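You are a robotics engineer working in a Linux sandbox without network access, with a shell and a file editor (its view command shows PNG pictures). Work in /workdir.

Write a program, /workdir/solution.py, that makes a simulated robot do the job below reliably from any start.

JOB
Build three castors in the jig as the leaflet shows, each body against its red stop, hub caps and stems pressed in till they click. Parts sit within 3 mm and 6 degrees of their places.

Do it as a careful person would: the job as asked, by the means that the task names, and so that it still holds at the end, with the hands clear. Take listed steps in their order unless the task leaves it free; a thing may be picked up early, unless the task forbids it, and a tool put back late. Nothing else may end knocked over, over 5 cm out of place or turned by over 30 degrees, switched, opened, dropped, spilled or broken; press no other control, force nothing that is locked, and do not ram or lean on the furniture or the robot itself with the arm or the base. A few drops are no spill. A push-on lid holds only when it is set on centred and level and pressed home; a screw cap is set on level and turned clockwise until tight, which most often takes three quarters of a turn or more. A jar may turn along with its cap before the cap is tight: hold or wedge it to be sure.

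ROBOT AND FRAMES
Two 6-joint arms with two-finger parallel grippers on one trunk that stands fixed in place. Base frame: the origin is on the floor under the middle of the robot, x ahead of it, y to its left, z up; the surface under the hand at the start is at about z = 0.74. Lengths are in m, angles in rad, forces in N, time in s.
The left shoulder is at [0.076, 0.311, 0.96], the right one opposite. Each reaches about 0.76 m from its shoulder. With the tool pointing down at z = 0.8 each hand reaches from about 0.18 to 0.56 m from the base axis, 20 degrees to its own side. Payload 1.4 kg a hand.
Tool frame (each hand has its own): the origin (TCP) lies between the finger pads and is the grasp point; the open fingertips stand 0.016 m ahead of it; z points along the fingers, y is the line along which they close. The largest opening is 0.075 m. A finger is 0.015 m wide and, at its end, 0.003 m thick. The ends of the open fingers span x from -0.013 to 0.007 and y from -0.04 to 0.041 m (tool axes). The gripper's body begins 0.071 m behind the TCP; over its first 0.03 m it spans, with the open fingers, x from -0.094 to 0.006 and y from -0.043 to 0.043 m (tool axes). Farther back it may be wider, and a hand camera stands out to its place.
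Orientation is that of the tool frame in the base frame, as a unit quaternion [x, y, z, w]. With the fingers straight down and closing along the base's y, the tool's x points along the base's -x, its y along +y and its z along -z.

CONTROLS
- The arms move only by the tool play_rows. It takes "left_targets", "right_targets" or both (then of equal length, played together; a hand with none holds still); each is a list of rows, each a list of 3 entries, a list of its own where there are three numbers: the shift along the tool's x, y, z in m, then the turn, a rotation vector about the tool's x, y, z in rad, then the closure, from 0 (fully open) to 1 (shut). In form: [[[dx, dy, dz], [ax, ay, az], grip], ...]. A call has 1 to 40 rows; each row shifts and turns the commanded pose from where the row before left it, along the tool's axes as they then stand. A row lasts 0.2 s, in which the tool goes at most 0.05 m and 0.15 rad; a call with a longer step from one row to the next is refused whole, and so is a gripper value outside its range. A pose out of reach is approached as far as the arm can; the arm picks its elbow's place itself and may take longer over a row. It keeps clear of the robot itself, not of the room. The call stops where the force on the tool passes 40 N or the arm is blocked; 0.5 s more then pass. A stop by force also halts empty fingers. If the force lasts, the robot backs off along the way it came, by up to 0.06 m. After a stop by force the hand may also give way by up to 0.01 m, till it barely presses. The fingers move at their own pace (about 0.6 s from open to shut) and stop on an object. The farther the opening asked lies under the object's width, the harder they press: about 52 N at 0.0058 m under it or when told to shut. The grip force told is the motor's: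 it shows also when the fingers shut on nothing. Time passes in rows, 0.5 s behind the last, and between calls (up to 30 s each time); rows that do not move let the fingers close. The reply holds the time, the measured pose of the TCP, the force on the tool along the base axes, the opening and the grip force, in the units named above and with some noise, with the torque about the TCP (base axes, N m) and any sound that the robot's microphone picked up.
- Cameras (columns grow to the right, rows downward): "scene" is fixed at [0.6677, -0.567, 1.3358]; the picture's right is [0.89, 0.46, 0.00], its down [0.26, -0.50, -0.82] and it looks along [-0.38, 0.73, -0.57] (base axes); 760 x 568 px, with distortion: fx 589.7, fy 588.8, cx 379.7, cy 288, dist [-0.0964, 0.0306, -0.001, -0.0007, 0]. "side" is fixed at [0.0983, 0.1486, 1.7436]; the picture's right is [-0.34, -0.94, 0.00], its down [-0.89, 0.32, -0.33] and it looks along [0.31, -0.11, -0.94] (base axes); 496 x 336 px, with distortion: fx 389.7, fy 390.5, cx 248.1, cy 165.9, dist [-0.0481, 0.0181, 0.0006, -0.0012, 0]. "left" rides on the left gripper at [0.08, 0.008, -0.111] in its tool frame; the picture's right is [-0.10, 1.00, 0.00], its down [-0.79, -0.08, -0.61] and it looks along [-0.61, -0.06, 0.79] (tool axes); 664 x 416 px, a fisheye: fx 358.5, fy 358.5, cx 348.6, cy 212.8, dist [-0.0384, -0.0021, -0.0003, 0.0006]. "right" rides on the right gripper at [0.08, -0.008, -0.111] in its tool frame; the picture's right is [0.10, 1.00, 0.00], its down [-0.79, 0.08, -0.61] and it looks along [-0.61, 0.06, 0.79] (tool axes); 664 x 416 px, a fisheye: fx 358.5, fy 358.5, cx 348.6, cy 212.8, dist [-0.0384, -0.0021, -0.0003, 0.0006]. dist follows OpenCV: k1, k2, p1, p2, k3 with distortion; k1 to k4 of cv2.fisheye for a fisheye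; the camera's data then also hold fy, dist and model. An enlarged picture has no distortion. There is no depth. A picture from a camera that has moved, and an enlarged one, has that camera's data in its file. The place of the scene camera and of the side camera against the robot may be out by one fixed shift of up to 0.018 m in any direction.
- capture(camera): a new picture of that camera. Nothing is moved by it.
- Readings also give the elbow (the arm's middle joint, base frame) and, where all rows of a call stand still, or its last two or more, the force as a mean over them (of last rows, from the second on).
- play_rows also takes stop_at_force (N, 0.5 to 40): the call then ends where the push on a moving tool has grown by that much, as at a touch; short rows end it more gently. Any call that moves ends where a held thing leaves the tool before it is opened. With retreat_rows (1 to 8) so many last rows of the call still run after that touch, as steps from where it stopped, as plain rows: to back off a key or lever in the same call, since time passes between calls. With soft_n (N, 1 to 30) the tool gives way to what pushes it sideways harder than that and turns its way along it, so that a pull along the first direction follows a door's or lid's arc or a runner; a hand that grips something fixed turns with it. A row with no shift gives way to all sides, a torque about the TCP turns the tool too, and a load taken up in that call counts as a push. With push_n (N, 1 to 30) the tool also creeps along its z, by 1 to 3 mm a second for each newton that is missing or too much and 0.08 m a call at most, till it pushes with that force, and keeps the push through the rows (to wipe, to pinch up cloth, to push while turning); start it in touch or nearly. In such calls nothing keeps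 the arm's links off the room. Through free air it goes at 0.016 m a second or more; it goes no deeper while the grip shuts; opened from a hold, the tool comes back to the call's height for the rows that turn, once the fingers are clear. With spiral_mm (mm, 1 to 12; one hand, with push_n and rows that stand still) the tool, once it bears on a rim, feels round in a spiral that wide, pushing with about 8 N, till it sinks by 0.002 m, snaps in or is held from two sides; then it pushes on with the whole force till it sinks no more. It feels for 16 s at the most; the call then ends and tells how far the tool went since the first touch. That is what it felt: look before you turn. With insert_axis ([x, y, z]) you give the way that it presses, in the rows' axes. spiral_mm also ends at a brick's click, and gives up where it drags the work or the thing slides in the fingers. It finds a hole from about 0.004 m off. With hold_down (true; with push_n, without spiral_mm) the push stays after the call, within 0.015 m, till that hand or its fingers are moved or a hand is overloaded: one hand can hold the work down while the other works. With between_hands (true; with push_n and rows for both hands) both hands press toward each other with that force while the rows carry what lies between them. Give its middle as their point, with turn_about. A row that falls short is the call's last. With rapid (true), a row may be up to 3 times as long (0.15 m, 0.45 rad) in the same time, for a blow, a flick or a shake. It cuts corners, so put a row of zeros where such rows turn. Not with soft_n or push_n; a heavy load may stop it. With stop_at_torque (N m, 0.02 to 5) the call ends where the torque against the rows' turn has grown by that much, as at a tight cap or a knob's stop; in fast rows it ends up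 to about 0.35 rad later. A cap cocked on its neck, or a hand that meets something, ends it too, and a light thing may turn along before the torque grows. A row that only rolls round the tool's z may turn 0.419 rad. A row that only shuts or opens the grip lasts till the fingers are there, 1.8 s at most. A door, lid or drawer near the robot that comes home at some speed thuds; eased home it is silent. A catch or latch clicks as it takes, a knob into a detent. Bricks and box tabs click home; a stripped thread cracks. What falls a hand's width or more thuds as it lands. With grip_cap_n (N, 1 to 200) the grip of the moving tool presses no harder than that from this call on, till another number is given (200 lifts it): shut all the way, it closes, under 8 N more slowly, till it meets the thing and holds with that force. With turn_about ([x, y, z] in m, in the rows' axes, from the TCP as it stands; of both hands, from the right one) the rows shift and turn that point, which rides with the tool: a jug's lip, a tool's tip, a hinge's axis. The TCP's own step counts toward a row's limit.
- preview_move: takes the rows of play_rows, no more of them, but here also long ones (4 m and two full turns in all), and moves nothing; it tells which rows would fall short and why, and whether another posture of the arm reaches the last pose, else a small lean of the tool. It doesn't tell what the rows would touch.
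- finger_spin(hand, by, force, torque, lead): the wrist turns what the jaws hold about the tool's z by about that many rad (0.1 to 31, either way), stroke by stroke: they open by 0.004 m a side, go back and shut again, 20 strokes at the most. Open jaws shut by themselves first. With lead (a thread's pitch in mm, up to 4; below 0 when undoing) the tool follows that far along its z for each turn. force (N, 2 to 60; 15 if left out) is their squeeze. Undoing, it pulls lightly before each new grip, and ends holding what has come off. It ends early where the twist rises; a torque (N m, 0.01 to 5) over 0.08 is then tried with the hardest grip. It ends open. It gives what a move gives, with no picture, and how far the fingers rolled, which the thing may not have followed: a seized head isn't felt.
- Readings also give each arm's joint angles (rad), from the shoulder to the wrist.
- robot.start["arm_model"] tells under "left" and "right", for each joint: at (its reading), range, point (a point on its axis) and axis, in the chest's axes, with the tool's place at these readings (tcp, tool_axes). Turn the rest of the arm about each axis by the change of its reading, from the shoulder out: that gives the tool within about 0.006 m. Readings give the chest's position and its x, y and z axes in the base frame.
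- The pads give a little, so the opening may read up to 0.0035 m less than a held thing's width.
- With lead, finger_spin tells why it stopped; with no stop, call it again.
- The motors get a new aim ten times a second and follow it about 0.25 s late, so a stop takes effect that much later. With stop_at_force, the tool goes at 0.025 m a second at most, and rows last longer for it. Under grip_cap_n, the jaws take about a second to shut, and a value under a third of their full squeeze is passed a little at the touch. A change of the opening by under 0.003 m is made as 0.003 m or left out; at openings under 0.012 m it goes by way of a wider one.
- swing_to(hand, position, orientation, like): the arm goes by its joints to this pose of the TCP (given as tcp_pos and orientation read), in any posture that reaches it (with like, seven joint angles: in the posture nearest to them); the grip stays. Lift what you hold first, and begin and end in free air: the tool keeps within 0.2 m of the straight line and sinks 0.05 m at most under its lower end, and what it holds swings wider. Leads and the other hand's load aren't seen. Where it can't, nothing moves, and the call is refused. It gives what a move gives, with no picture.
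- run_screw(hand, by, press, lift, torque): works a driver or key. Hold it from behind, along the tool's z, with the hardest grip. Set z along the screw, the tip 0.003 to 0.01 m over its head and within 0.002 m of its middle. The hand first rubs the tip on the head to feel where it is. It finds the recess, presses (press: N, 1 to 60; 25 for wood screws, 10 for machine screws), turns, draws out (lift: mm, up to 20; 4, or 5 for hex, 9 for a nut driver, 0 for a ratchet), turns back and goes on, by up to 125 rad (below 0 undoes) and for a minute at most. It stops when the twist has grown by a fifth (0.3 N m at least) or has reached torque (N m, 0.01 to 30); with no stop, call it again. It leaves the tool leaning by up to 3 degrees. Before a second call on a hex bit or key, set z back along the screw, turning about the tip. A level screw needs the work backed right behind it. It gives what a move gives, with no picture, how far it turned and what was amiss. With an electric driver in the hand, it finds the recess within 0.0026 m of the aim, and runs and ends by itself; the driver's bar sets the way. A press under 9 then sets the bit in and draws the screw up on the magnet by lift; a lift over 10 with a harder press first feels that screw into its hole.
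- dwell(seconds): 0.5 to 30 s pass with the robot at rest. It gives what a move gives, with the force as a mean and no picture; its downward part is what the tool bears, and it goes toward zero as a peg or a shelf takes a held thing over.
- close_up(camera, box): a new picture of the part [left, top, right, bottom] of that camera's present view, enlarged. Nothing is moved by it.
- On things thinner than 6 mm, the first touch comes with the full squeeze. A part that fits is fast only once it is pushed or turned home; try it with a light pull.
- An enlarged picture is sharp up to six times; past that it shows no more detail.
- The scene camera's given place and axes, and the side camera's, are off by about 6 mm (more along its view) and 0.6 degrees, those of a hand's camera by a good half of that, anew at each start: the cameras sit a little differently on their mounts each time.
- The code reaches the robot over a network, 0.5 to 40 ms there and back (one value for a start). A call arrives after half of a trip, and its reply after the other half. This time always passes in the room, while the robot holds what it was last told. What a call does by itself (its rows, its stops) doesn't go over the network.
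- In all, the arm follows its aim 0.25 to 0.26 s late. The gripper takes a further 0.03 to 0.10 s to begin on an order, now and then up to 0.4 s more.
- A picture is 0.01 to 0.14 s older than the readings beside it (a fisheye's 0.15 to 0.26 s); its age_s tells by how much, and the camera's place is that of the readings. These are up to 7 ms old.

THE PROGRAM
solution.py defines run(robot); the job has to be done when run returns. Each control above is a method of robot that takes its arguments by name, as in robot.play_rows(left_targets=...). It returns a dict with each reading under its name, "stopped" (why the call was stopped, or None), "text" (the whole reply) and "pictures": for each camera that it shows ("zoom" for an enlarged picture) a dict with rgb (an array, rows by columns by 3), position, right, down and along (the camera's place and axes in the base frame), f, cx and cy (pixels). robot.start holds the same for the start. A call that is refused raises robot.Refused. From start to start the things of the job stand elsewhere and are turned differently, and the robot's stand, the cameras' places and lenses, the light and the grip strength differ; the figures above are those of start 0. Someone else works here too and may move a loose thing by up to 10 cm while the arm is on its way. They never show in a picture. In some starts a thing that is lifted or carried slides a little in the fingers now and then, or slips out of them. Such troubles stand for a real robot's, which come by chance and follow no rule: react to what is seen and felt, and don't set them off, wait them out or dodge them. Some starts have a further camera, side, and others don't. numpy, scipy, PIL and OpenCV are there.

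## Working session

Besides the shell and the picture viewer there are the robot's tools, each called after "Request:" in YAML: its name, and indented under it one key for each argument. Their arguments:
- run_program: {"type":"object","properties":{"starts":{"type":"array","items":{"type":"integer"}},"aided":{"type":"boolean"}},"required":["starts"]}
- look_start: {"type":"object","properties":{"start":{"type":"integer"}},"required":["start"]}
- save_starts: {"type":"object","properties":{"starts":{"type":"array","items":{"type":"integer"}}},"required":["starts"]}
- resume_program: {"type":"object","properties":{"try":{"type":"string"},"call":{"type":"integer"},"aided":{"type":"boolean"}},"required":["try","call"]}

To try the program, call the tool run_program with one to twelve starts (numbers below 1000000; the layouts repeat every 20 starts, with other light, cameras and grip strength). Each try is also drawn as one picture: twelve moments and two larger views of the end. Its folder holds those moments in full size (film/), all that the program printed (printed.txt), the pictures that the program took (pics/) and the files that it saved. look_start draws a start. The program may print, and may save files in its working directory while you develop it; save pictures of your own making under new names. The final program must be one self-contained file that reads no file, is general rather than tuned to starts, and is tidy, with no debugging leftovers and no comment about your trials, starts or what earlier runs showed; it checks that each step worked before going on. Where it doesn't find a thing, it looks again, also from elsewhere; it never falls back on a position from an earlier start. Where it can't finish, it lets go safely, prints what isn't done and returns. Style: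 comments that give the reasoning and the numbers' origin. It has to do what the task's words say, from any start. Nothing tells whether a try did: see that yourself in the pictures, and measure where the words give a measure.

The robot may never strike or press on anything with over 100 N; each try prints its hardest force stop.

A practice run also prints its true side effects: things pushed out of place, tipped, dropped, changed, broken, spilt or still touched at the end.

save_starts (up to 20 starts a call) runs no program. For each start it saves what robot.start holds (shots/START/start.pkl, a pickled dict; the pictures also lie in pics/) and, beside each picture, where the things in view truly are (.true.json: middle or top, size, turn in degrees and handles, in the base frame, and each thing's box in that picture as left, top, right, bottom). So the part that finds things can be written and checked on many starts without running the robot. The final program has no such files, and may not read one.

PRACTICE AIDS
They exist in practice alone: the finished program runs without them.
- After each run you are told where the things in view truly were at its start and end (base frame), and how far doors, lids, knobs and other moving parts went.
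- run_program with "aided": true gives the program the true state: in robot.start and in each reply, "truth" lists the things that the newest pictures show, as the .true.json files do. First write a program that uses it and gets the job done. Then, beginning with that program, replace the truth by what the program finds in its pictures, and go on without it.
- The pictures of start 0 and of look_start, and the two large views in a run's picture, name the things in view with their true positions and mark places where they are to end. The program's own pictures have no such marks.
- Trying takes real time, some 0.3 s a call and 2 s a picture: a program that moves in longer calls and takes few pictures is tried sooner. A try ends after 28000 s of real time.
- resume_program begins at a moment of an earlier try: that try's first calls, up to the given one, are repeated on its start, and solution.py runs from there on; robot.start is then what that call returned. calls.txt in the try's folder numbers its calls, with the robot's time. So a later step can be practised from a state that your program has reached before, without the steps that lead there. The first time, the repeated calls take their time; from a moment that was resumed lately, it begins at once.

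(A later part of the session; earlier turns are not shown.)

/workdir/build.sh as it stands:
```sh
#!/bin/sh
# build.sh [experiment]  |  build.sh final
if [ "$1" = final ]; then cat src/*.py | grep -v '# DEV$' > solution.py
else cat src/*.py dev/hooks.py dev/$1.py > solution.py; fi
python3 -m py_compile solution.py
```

```bash
cd /workdir; cat src/40_bench.py src/55_lookout.py
```

```text
# ---------------------------------------------------------------- the bench
# From here on all poses are in the jig's frame. The board, which carries the jig and the leaflet's
# stand, was measured in pictures from above.

GROUND = [block(-190, 410, -315, 315, -40, 0, 9), block(-900, 900, -900, 900, -60, -BOARD / MM, 9)]
LEAFLET = Solid(MM * np.array([(x, y, z) for y in (-220, 215)
                               for x, z in ((200, 0), (410, 0), (410, 330), (380, 330))]), 15 * MM)
# Whatever else lies on the table keeps a hand's width from the board; it is taken as 7 cm high.
CLUTTER = block(-400, 600, -800, -420, -10, 70, 20 * MM)
# The forks of a stem's cradle, in the frame of the stem (x down).
FORKS = [block(0, 17, -9, 9, z, z + 4, 2 * MM) for z in (13, 38)]

UPRIGHT = np.eye(4)
CRADLED = pose(rot(EY * np.pi / 2), (0, 0, 17 * MM))
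BODY_FLIPPED = pose(rot(EX * np.pi), EZ * BODY_HEIGHT)
BODY_ON_SIDE = pose(rot(EX * np.pi / 2), EZ * 34 * MM)     # on the long face of the socket's block
CAP_FLIPPED = pose(rot(EX * np.pi), EZ * CAP_HEIGHT)
CAP_ON_SIDE = pose(rot(EY * np.pi / 2), EZ * 11 * MM)


def toppled(rim, end, length):
    """The lie of a round thing that rests on the rim of its head and on its end; its z points along x."""
    slope = np.arctan2(rim - end, length)
    return pose(rot(EY * (np.pi / 2 + slope)), (0, 0, rim * np.cos(slope)))


AXLE_LYING = toppled(10 * MM, 4 * MM, 60 * MM)
STEM_LYING = toppled(5.4 * MM, 8 * MM, COLLAR)
# Tipped over one fork of its cradle, with either end on the board.
STEM_TIPPED = [pose(rot(EY * 125 * DEG), EZ * 30.5 * MM), pose(rot(EY * 45 * DEG), EZ * 4 * MM)]


def ground(P):
    """The height of what lies under these points: the table, the board or the jig's plate."""
    def within(solid):
        return ((solid.corners.min(0) < P) & (P < solid.corners.max(0)))[..., :2].all(-1)
    return np.where(within(JIG.solids[0]), PLATE, np.where(within(GROUND[0]), 0.0, -BOARD))


def clearance(moving, fixed, enough):
    """The least gap between two lists of (solid, pose), or `enough` if it is more."""
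    if not moving or not fixed:
        return enough
    centres, radii = zip(*[(np.array([apply(T, s.middle) for s, T in items]), np.array([s.radius for s, _ in items]))
                           for items in (moving, fixed)])
    apart = np.linalg.norm(centres[0][:, None] - centres[1], axis=2) - radii[0][:, None] - radii[1]
    least = enough
    for i, j in np.argwhere(apart < enough):
        (a, A), (b, B) = moving[i], fixed[j]
        D = inv(B) @ A
        if b.distance(apply(D, a.middle)) - a.radius < least:
            least = min(least, b.distance(apply(D, a.points)).min())
            if len(b.points) > 8:
                least = min(least, a.distance(apply(inv(D), b.points)).min())
    return least


def root_of(cov):
    values, vectors = np.linalg.eigh(cov)
    return vectors * np.sqrt(np.maximum(values, 0))


class Thing:
    """A loose part: its pose T as last seen, and how it lies on a level surface at height `level`."""

    def __init__(self, shape, place, lie=UPRIGHT):
        self.shape, self.nest, self.hemmed_in = shape, None, False
        self.rest(place, lie)

    def rest(self, place, lie):
        self.T, self.lie, self.level = place @ lie, lie, place[2, 3]

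    def place(self, T=None):
        """The level frame under the thing."""
        P = (self.T if T is None else T) @ inv(self.lie)
        if self.nest is not None and self.lie is UPRIGHT:
            # The axle's play in its nest, and the part's on the axle, come to about a millimetre.
            P[:2, 3] = np.clip(P[:2, 3], *np.add.outer((-1.2 * MM, 1.2 * MM), (0, (self.nest - 1) * PITCH)))
        return flat(*P[:2, 3], self.level, heading(P[:3, 0]))

    def settled(self, T=None):
        """Its pose without the errors in height and tilt that a picture leaves."""
        return self.place(T) @ self.lie

    def lean(self, T):
        """Takes the pose T, which pictures tell to some 5 degrees and 8 mm of height. Within that, the thing
        keeps its lie; in another one, its lowest point touches the ground if it comes that near."""
        self.T = T
        self.level = float(ground(self.middle()))
        lowest = min(corners(self.solids()), key=lambda point: point[2])
        afloat = lowest[2] - ground(lowest)
        if afloat < 8 * MM and norm(gap(self.settled(), T)[3:]) < 5 * DEG:
            self.T = self.settled()
        else:
            T = moved(T, -EZ * afloat * (afloat < 8 * MM))
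            self.rest(self.place(T), inv(self.place(T)) @ T)

    def middle(self):
        ends = corners(self.solids())
        return (ends.min(0) + ends.max(0)) / 2

    def solids(self, T=None):
        return [(s, self.T if T is None else T) for s in self.shape.solids]

    def forks(self):
        return [(s, self.T) for s in FORKS] if self.lie is CRADLED else []


class View:
    """What a hand's camera sees from where it stands. If the jig shows, it sets the camera's pose right."""

    def __init__(self, bench, arm, close=None):
        self.bench, self.arm, self.pictures = bench, arm, []
        self.camera, self.cov = arm.calibration.camera(arm.angles)
        self.hand = [(s, inv(arm.calibration.mount) @ T) for s, T in hand_solids(arm.opening)[:7]]
        self.add(close)

    def add(self, close=None):
        """Takes the whole picture, or an enlarged one that holds the given points."""
        self.pictures.append(self.take(close))
        fit = Fit(self.pictures, JIG, inv(self.camera), 1.3 * root_of(self.cov), self.cover(jig=False))
        note('jig', self, fit)  # DEV
        self.anchor(fit, learn=close is None)

    def anchor(self, fit, learn):
        calibration = self.arm.calibration
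        self.anchored = fit.count >= 40 and fit.share > 0.36
        if self.anchored:
            self.camera, self.cov = inv(fit.T), fit.cov
            if learn and fit.share > 0.55:
                calibration.learn(self.arm.angles, self.camera, fit.own_cov)
        self.arm.drift = self.camera @ inv(calibration.camera(self.arm.angles)[0])

    def take(self, points=None):
        arm = self.arm
        if points is None:
            return Picture(arm.call('capture', camera=arm.side)['pictures'][arm.side])
        u = arm.lens.project(apply(inv(self.camera), points))
        if not self.pictures:
            # A view's first picture should show enough of the jig as well, if it then still enlarges threefold.
            jig = visible_edges(arm.lens, JIG, inv(self.camera), self.cover(jig=False))[1]
            both = np.vstack([u, jig[np.argsort(np.abs(jig - u.mean(0)).max(1))[:60]]])
            u = both if np.ptp(both, axis=0).max() < max(220, 1.3 * np.ptp(u, axis=0).max()) else u
        half = float(np.clip(np.ptp(u, axis=0).max() / 2 + 12, 56, arm.lens.height / 2 - 2))
        middle = np.clip((u.min(0) + u.max(0)) / 2, half + 1, np.array([arm.lens.width, arm.lens.height]) - half - 1)
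        box = np.r_[middle - half, middle + half].round().astype(int).tolist()
        return Picture(arm.call('close_up', camera=arm.side, box=box)['pictures']['zoom'])

    def cover(self, but=None, jig=True):
        """All that may stand in the way of the view, in the camera's frame."""
        arm, back = self.arm, inv(self.camera)
        items = list(self.hand)
        if arm.held is not None and arm.held is not but:
            items += arm.held.solids(inv(arm.calibration.mount) @ arm.grasp)
        others = [item for thing in self.bench.standing() if thing is not but for item in thing.solids()]
        others.append((SLAB, arm.calibration.chest))
        if jig:
            rings = JIG.walls if but is not None and but.shape is AXLE else JIG.rings
            others += [(s, np.eye(4)) for s in JIG.solids[1:] + rings]
        return items + [(s, back @ T) for s, T in others]

    def fit(self, thing, T, root):
        """Fits a thing that should be at T, unsure by `root` along and about the jig's axes."""
        own = adjoint(pose(T[:3, :3].T)) @ root
        both = np.c_[own, adjoint(inv(T)) @ root_of(self.cov)]
        fit = Fit(self.pictures, thing.shape, inv(self.camera) @ T, root_of(both @ both.T), self.cover(thing))
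        fit.seen = self.camera @ fit.T
        note('fit', self, fit)  # DEV
        return fit

    def resting(self, thing, sd, yaw_sd=4 * DEG):
        """Looks for a thing where it was last; if it is there, its pose is brought up to date."""
        root = spread([sd, sd, 0.3 * MM], [0.3 * DEG, 0.3 * DEG, yaw_sd])
        fit = self.fit(thing, thing.settled(), root)
        # In a close-up, a highlight or a shadow's edge can catch the fit: set out again from round about.
        for aside in (0 * EX, EX, -EX, EY, -EY) if sd > MM and self.pictures[-1].model is None else ():
            if clearness(fit) < 0.6:
                start = moved(thing.settled(fit.seen), 1.3 * sd * aside)
                fit = max(fit, self.fit(thing, start, root), key=lambda f: f.borne.sum())
        if fit:
            thing.T = fit.seen
        return fit

    def grounded(self, thing, T):
        """The pose T, shifted along the line of sight until the thing's lowest point is on the ground."""
        points = corners(thing.solids(T))
        sight = points.mean(0) - self.camera[:3, 3]
        return moved(T, sight / sight[2] * (ground(points) - points[:, 2]).max())

    def lookalikes(self, thing):
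        """Poses with much the same outline as the thing's: whatever has fallen may lean on an edge,
        and a long part may be mistaken along its axis or end for end."""
        T, middle = thing.T, thing.middle()
        if thing.shape in (AXLE, STEM):
            hinge = unit(np.cross(middle - self.camera[:3, 3], T[:3, 2]))
            axes = [(end * rot(hinge * tilt * DEG) @ T[:3, 2], tilt) for tilt in range(-45, 46, 15) for end in (1, -1)]
            turns = [(rot(EZ * heading(axis)) @ rot(EY * np.arccos(axis[2])), along * MM, tilt)
                     for axis, tilt in axes for along in (range(-6, 7, 6) if tilt else range(-24, 25, 8))]
        else:
            turns = [(rot(rot(EZ * way * DEG) @ EX * tilt * DEG) @ T[:3, :3], 0, tilt)
                     for tilt in (0, 10, 20, 30) for way in range(0, 360 if tilt else 1, 45)]
        poses = [(pose(R, middle + R[:, 2] * along - R @ apply(inv(T), middle)), tilt) for R, along, tilt in turns]
        return [self.grounded(thing, P) if tilt else P for P, tilt in poses]

    def guesses(self, thing):
        """The clearest few fits to a close-up, for a thing whose lie is in doubt."""
        starts = self.lookalikes(thing)
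        del self.pictures[1:]
        self.add(corners([item for start in starts for item in thing.solids(start)]))
        return sorted((self.fit(thing, start, spread(3 * MM, 4 * DEG)) for start in starts), key=clearness)[:-6:-1]

    def refit(self, thing, fit):
        """Sets out from a fit in another view, which leaves little doubt but along that line of sight."""
        doubt = adjoint(pose(fit.seen[:3, :3])) @ root_of(fit.cov)
        return self.fit(thing, fit.seen, np.c_[2.5 * doubt, spread(1 * MM, 1.5 * DEG)])

    def shows(self, thing):
        """Whether the thing's place is near and nearly all in sight."""
        T = inv(self.camera) @ thing.T
        count = len(visible_edges(self.pictures[0], thing.shape, T, self.cover(thing), border=20)[0])
        whole = len(visible_edges(self.pictures[0], thing.shape, T, [], border=-500)[0])
        return norm(T[:3, 3]) < 0.33 and count > 0.8 * whole > 0

    def enlarged(self, thing):
        """This view with a close-up of the thing in place of its earlier ones."""
        del self.pictures[1:]
        self.add(corners(thing.solids()))
        return self

    def evidence(self, fit, handicap=0.0):
        """How well the pictures speak for a pose of the held thing; clearness alone would favour one that hides
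        most of its edges. It may slide downward, but a long shift in the level is more likely a mistaken distance."""
        arm = self.arm
        slid = apply(arm.calibration.mount @ fit.T @ inv(arm.grasp), PADS) - PADS
        handicap += 0.015 * max(0, norm(arm.tool()[:2, :3] @ slid) / MM - 2)
        return max(clearness(fit) - handicap, 0.0)**2 * fit.count

    def held_fit(self, pictures, grasp, scales):
        """The pads fix a held thing sideways; in their plane it may slide or pivot."""
        arm, fits = self.arm, []
        back = adjoint(inv(grasp) @ shift(0, 0, 10 * MM))
        for scale in scales:
            root = back @ spread(np.array([1.2 * scale, 0.4, 1.2 * scale]) * MM,
                                 np.array([min(scale, 1), 2 * scale, min(scale, 1)]) * DEG)
            fits.append(Fit(pictures, arm.held.shape, inv(arm.calibration.mount) @ grasp, root, self.cover(arm.held)))
        # A freer fit has to be clearly better, or the estimate would wander where the picture tells little.
        return fits[np.argmax([self.evidence(fit, 0.03 * k) for k, fit in enumerate(fits)])]

    def in_hand(self):
        """Measures how the held thing sits in the fingers, if the pictures tell it clearly."""
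        arm, mount = self.arm, self.arm.calibration.mount
        fit = self.held_fit(self.pictures, arm.grasp, (0.35, 1, 3))
        note('held', self, fit, clearness(fit))  # DEV
        if clearness(fit) < min(arm.clearness - 0.1, 0.58):
            # It may have slid a long way, which it does downward, and have swung about the pads.
            whole, down = [self.take()], unit(-arm.tool()[2, :3] * [1, 0, 1])
            starts = [moved(shift(*PADS) @ pose(rot(EY * swung * DEG), -PADS) @ arm.grasp, down * slid * MM)
                      for slid in range(0, 25, 6) for swung in (0, -18, 18)]
            rough = mount @ max((self.held_fit(whole, start, [2.5]) for start in starts), key=self.evidence).T
            self.add(corners(arm.held.solids(arm.tool() @ rough)))
            both = whole + self.pictures[-1:]
            fits = [self.held_fit(both, grasp, (0.35, 1)) for grasp in (mount @ fit.T, rough)]
            fit = fits[bool(self.evidence(fits[1], 0.05) > self.evidence(fits[0]))]
            note('slid?', self, fit, clearness(fits[0]), clearness(fits[1]), gap(arm.grasp, mount @ fit.T) * 1e3)  # DEV
        if clearness(fit) > 0.42:
            arm.grasp, arm.clearness = mount @ fit.T, clearness(fit)


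def corners(items):
    return np.vstack([apply(T, s.corners) for s, T in items])


class Bench:
    """All that is known to stand on the table."""

    def __init__(self, arms):
        self.arms, self.things = arms, []
        self.fixtures = [(s, np.eye(4)) for s in GROUND + [LEAFLET, CLUTTER] + JIG.solids + JIG.rings]

    def standing(self):
        return [t for t in self.things if all(t is not arm.held for arm in self.arms)]

    def taken(self, but=None):
        fixed = [(s, np.eye(4)) for s in JIG.rings + JIG.solids[1:] + [LEAFLET]]
        return [item for thing in self.standing() if thing.shape is not but for item in thing.solids()] + fixed

    def vacant(self, point):
        return all(solid.distance(apply(inv(T), point)) > 0 for solid, T in self.taken())

    def has_room(self, thing):
        """A part that leans on something seems to reach a little into it; a stem can lean into a body's socket."""
        others = self.taken(but=BODY if thing.shape is STEM else None)
        return self.vacant(thing.middle()) and clearance(thing.solids(), others, 0.0) > -2.5 * MM

    def obstacles(self, arm, but=None, others=True):
        items = list(self.fixtures)
        for thing in self.standing():
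            items += thing.forks() + (thing.solids() if thing is not but else [])
        for other in self.arms:
            if others and other is not arm:
                items += self.hand(other, other.tool(), other.opening)
        return items

    @staticmethod
    def hand(arm, T, opening):
        items = [(s, T @ P) for s, P in hand_solids(opening)]
        return items + (arm.held.solids(T @ arm.grasp) if arm.held is not None else [])

    def travel(self, arm, goal, opening=None):
        """Takes the arm to these angles by the lowest way that is clear, so that nothing can fall far."""
        arm.get_in_step()
        obstacles = self.obstacles(arm)
        widest = max(arm.opening, opening or 0)
        start, routes = arm.angles, []
        heights = [arm.tool(a)[2, 3] for a in (start, goal)]
        for level in [-1] + list(np.arange(min(heights) + 0.02, 0.26, 0.02)):
            via = [arm.raised(a, level - z) if level > z else a for a, z in zip((start, goal), heights)]
            path = [start, *via, goal]
            samples = [a for p, q in zip(path, path[1:])
                       for a in np.linspace(p, q, int(np.abs(q - p).max() / 0.03) + 2)[1:]]
            ends = [arm.tool(a)[:3, 3] for a in (start, goal)]
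            spare = 0.0
            for a in samples:
                T = arm.tool(a)
                # Near its ends the way is as tight as they are; in between the hand trails by a centimetre.
                wanted = min(16 * MM, 0.3 * min(norm(T[:3, 3] - end) for end in ends))
                free = min(clearance(self.hand(arm, T, widest), obstacles, wanted), arm.linkage.off_body(a))
                spare = min(spare, free - wanted)
                if routes and spare < routes[-1][0]:
                    break
            else:
                routes.append((spare, path))
            if spare >= 0:
                break
        spare, path = routes[-1]
        if spare < -12 * MM:
            raise Trouble('no clear way for the hand')
        arm.follow(path[1:], opening=opening)
        arm.get_in_step()

# ---------------------------------------------------------------- looking round

COUNTS = {WHEEL: 6, BODY: 3, CAP: 3, STEM: 3, AXLE: 3}
# Where each hand looks to see its half of the bench: x and y in mm, azimuth and slant in degrees.
ROUND = {'right': ((-110, -300, 30, 15), (60, -300, -20, 25), (-40, -170, 0, 10)),
         'left': ((-110, -60, -30, 10), (90, -40, 20, 30), (90, 210, -20, 20), (-100, 210, 20, 5))}


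class Lookout:
    """Finds the jig and the parts with the hands' cameras."""

    def __init__(self, robot, bench, hands):
        self.robot, self.bench, self.hands = robot, bench, hands
        self.view = None

    def glimpses(self):
        """The pictures of the start, and then new ones from either hand, turned this way and that."""
        yield self.robot.start['pictures']
        for outward, arm in itertools.product((0, -25, 25), self.bench.arms):
            arm.get_in_step()
            arm.follow([arm.linkage.drawn_in(outward * DEG)])
            yield arm.call('capture', camera=arm.side)['pictures']

    def locate_jig(self):
        """A first guess of the jig's place from whichever camera shows it best."""
        for pictures in self.glimpses():
            fits = [(find_jig(p, p.read_pose), p) for p in map(Picture, pictures.values())]
            fit, picture = max(fits, key=lambda f: f[0].share**2 * f[0].count)
            if fit.share > 0.5:
                break
        else:
            raise Trouble('the jig is not to be seen')
        T = picture.read_pose @ fit.T
        jig = flat(*T[:2, 3], TABLE_Z + BOARD, heading(T[:3, 0]))
        for arm in self.bench.arms:
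            arm.calibration = Calibration(arm.linkage, inv(jig) @ arm.chest, arm.calibration.mount)

    def viewpoint(self, arm, target, distance, azimuth=0.0, slant=15 * DEG, unlike=None):
        """Cost and angles of a pose that shows the target in the clear band over the fingertips, about as wished
        and, if it can be, from 35 degrees beside the view that the place `unlike` gives."""
        sight = np.array([-np.sin(20 * DEG), 0, np.cos(20 * DEG)])
        obstacles = self.bench.obstacles(arm, others=False)
        options = []
        for turn, tilt in itertools.product(np.arange(-120, 121, 15) * DEG, np.arange(-30, 51, 8) * DEG):
            R = rot(EZ * turn) @ rot(-EY * tilt) @ FINGERS_DOWN
            tool = pose(R, target - R @ (sight * distance + arm.calibration.mount[:3, 3]))
            a = arm.solve(tool, 0.15)
            if a is not None and arm.linkage.off_body(a) > 15 * MM:
                alike = 0 if unlike is None else max(0, 35 * DEG - norm(R @ sight - unit(target - unlike)))
                options.append((wrap(turn - azimuth)**2 + 6 * (tilt + 20 * DEG - slant)**2 + 40 * alike**2, a, tool))
        for cost, a, tool in sorted(options, key=lambda o: o[0]):
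            if tool[2, 3] > 0.11 and clearance(self.bench.hand(arm, tool, WIDEST), obstacles, 0.025) >= 0.025:
                return cost, a
        return np.inf, None

    def look(self, target, azimuth=0.0, slant=25 * DEG, distance=0.27, arms=None, unlike=None):
        """A view of the target from the hand that suits best, or None. Shut, the fingers hide least."""
        options = [(*self.viewpoint(arm, target, distance, azimuth, slant, unlike), arm)
                   for arm in arms or self.bench.arms]
        _, a, arm = min(options, key=lambda o: o[0] + 0.6 * (o[2] is not self.hands.working))
        if a is None:
            return None
        self.hands.use(arm)
        self.bench.travel(arm, a, 0.0)
        self.view = View(self.bench, arm)
        return self.view

    def calibrate(self, arm):
        """Finds the camera's place on the hand by the fingers, and the arm's errors by the jig."""
        self.hands.use(arm)
        calibration, own = arm.calibration, np.sign(arm.linkage.foot[1])
        for target in ((-0.03, 0, 0), (-0.06, own * 0.08, 0), (-0.1, own * 0.15, 0)):
            a = self.viewpoint(arm, np.array(target), 0.30, slant=25 * DEG)[1]
            if a is None:
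                continue
            self.bench.travel(arm, a, WIDEST)
            view = View(self.bench, arm)
            view.pictures.append(view.take(apply(view.camera @ inv(calibration.mount), OPEN_FINGERS.samples[:, :3])))
            mount = calibration.mount
            fingers = Fit(view.pictures, OPEN_FINGERS, inv(mount), adjoint(mount) @ spread(3.5 * MM, 0.3 * DEG))
            jig = find_jig(view.pictures[0], view.pictures[0].read_pose, view.hand)
            note('fingers', view, fingers, gap(mount, inv(fingers.T)) * 1e3)  # DEV
            note('jig', view, jig)  # DEV
            if fingers.share > 0.5 and jig.share > 0.55:
                back = adjoint(fingers.T)
                calibration.sightings.clear()
                calibration.set_mount(inv(fingers.T), back @ (fingers.cov + spread(0.2 * MM, 0.1 * DEG)**2) @ back.T)
                view.anchor(jig, learn=True)
                return
        raise Trouble(f'the {arm.side} camera does not show the jig')

    def confirm(self, thing):
        """Whether a doubtful find is borne out by a close-up, for which the hand goes nearer if need be.

        Clutter bears an outline out to 0.45 at most, a part to 0.55 and more."""
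        if self.view is None or not self.view.shows(thing):
            self.look(thing.middle(), slant=30 * DEG)
        first = self.view
        if first is None:
            return False
        clear = clearness(first.enlarged(thing).resting(thing, 4 * MM))
        note('confirm', thing.shape.name, clear, thing.T[:3, 3].round(3) * 1e3)  # DEV
        if clear > 0.56:
            return True
        thing.T = thing.settled()
        guesses = first.guesses(thing)
        note('guess', clearness(guesses[0]), guesses[0].seen[:3, 3] * 1e3, guesses[0].seen[:3, 2])  # DEV
        if clearness(guesses[0]) < 0.38:
            return False
        # One view leaves the tilt and the distance in doubt; a guess has to hold from another side too.
        thing.T = guesses[0].seen
        second = self.look(thing.middle(), unlike=first.camera[:3, 3]) or first
        pairs = []
        for fits, own, other in ((second.guesses(thing), second, first), (guesses, first, second)):
            across = [other.refit(thing, fit) for fit in fits]
            pairs += [(fit, own.refit(thing, fit)) for fit in across]
        best = max(pairs, key=lambda pair: clearness(*pair))
        thing.lean(best[1].seen)
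        note('stereo', clearness(*best), clearness(best[0]), clearness(best[1]), thing.middle() * 1e3, thing.T[:3, 2], any(thing.lie is l for l, _ in LIES[thing.shape]))  # DEV
        return clearness(*best) > 0.5

    def missing(self, shape):
        return COUNTS[shape] - sum(thing.shape is shape for thing in self.bench.things)

    def find(self, views, shapes, area=SEARCHED):
        """Adds to the bench what is missing of these shapes and shows in the views."""
        views, bench = [view for view in views if view is not None], self.bench
        for shape in shapes:
            for lie, yaws in LIES[shape]:
                doubts = 0
                for clear, thing in candidates(bench, views, shape, lie, yaws, area) if self.missing(shape) else []:
                    if self.missing(shape) and doubts < 3 and bench.vacant(thing.middle()):
                        if clear > 0.72 and bench.has_room(thing) or self.confirm(thing) and bench.has_room(thing):
                            bench.things.append(thing)
                        else:
                            doubts += 1

    def search(self, shapes, rounds=3):
        """Looks over the whole bench; while something is missing, again from other sides."""
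        for turn, more in ((0, 0), (-45, 15), (45, 15))[:rounds]:
            if not any(self.missing(shape) for shape in shapes):
                break
            views = []
            for arm in self.bench.arms[::-1]:
                if not arm.calibration.sightings:
                    self.calibrate(arm)
                for x, y, azimuth, slant in ROUND[arm.side]:
                    target = np.array([x, y, 0]) * MM
                    views.append(self.look(target, (azimuth + turn) * DEG, (slant + more) * DEG, 0.28, [arm]))
            self.find(views, shapes)

    def search_near(self, shape, where):
        """A part that was moved or dropped is within some 12 cm of where it was. Behind a castor,
        it shows only from the side."""
        x, y = np.clip(where[:2], (-0.17, -0.36), (0.15, 0.3))
        area = np.add.outer(where[:2], (-0.13, 0.13)).ravel()
        for sides in (((0.04, -25, 25), (-0.03, 25, 10)), ((0.05, -80, 20),), ((0.05, 80, 20),)):
            if self.missing(shape):
                self.find([self.look(np.array([x + dx, y, 0]), azimuth * DEG, slant * DEG, 0.29)
                           for dx, azimuth, slant in sides], [shape], area)
```

```bash
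cd /workdir; ./build.sh x0; tail -3 solution.py
```

```text
        return call
main=run
run=wrapped(main)
```

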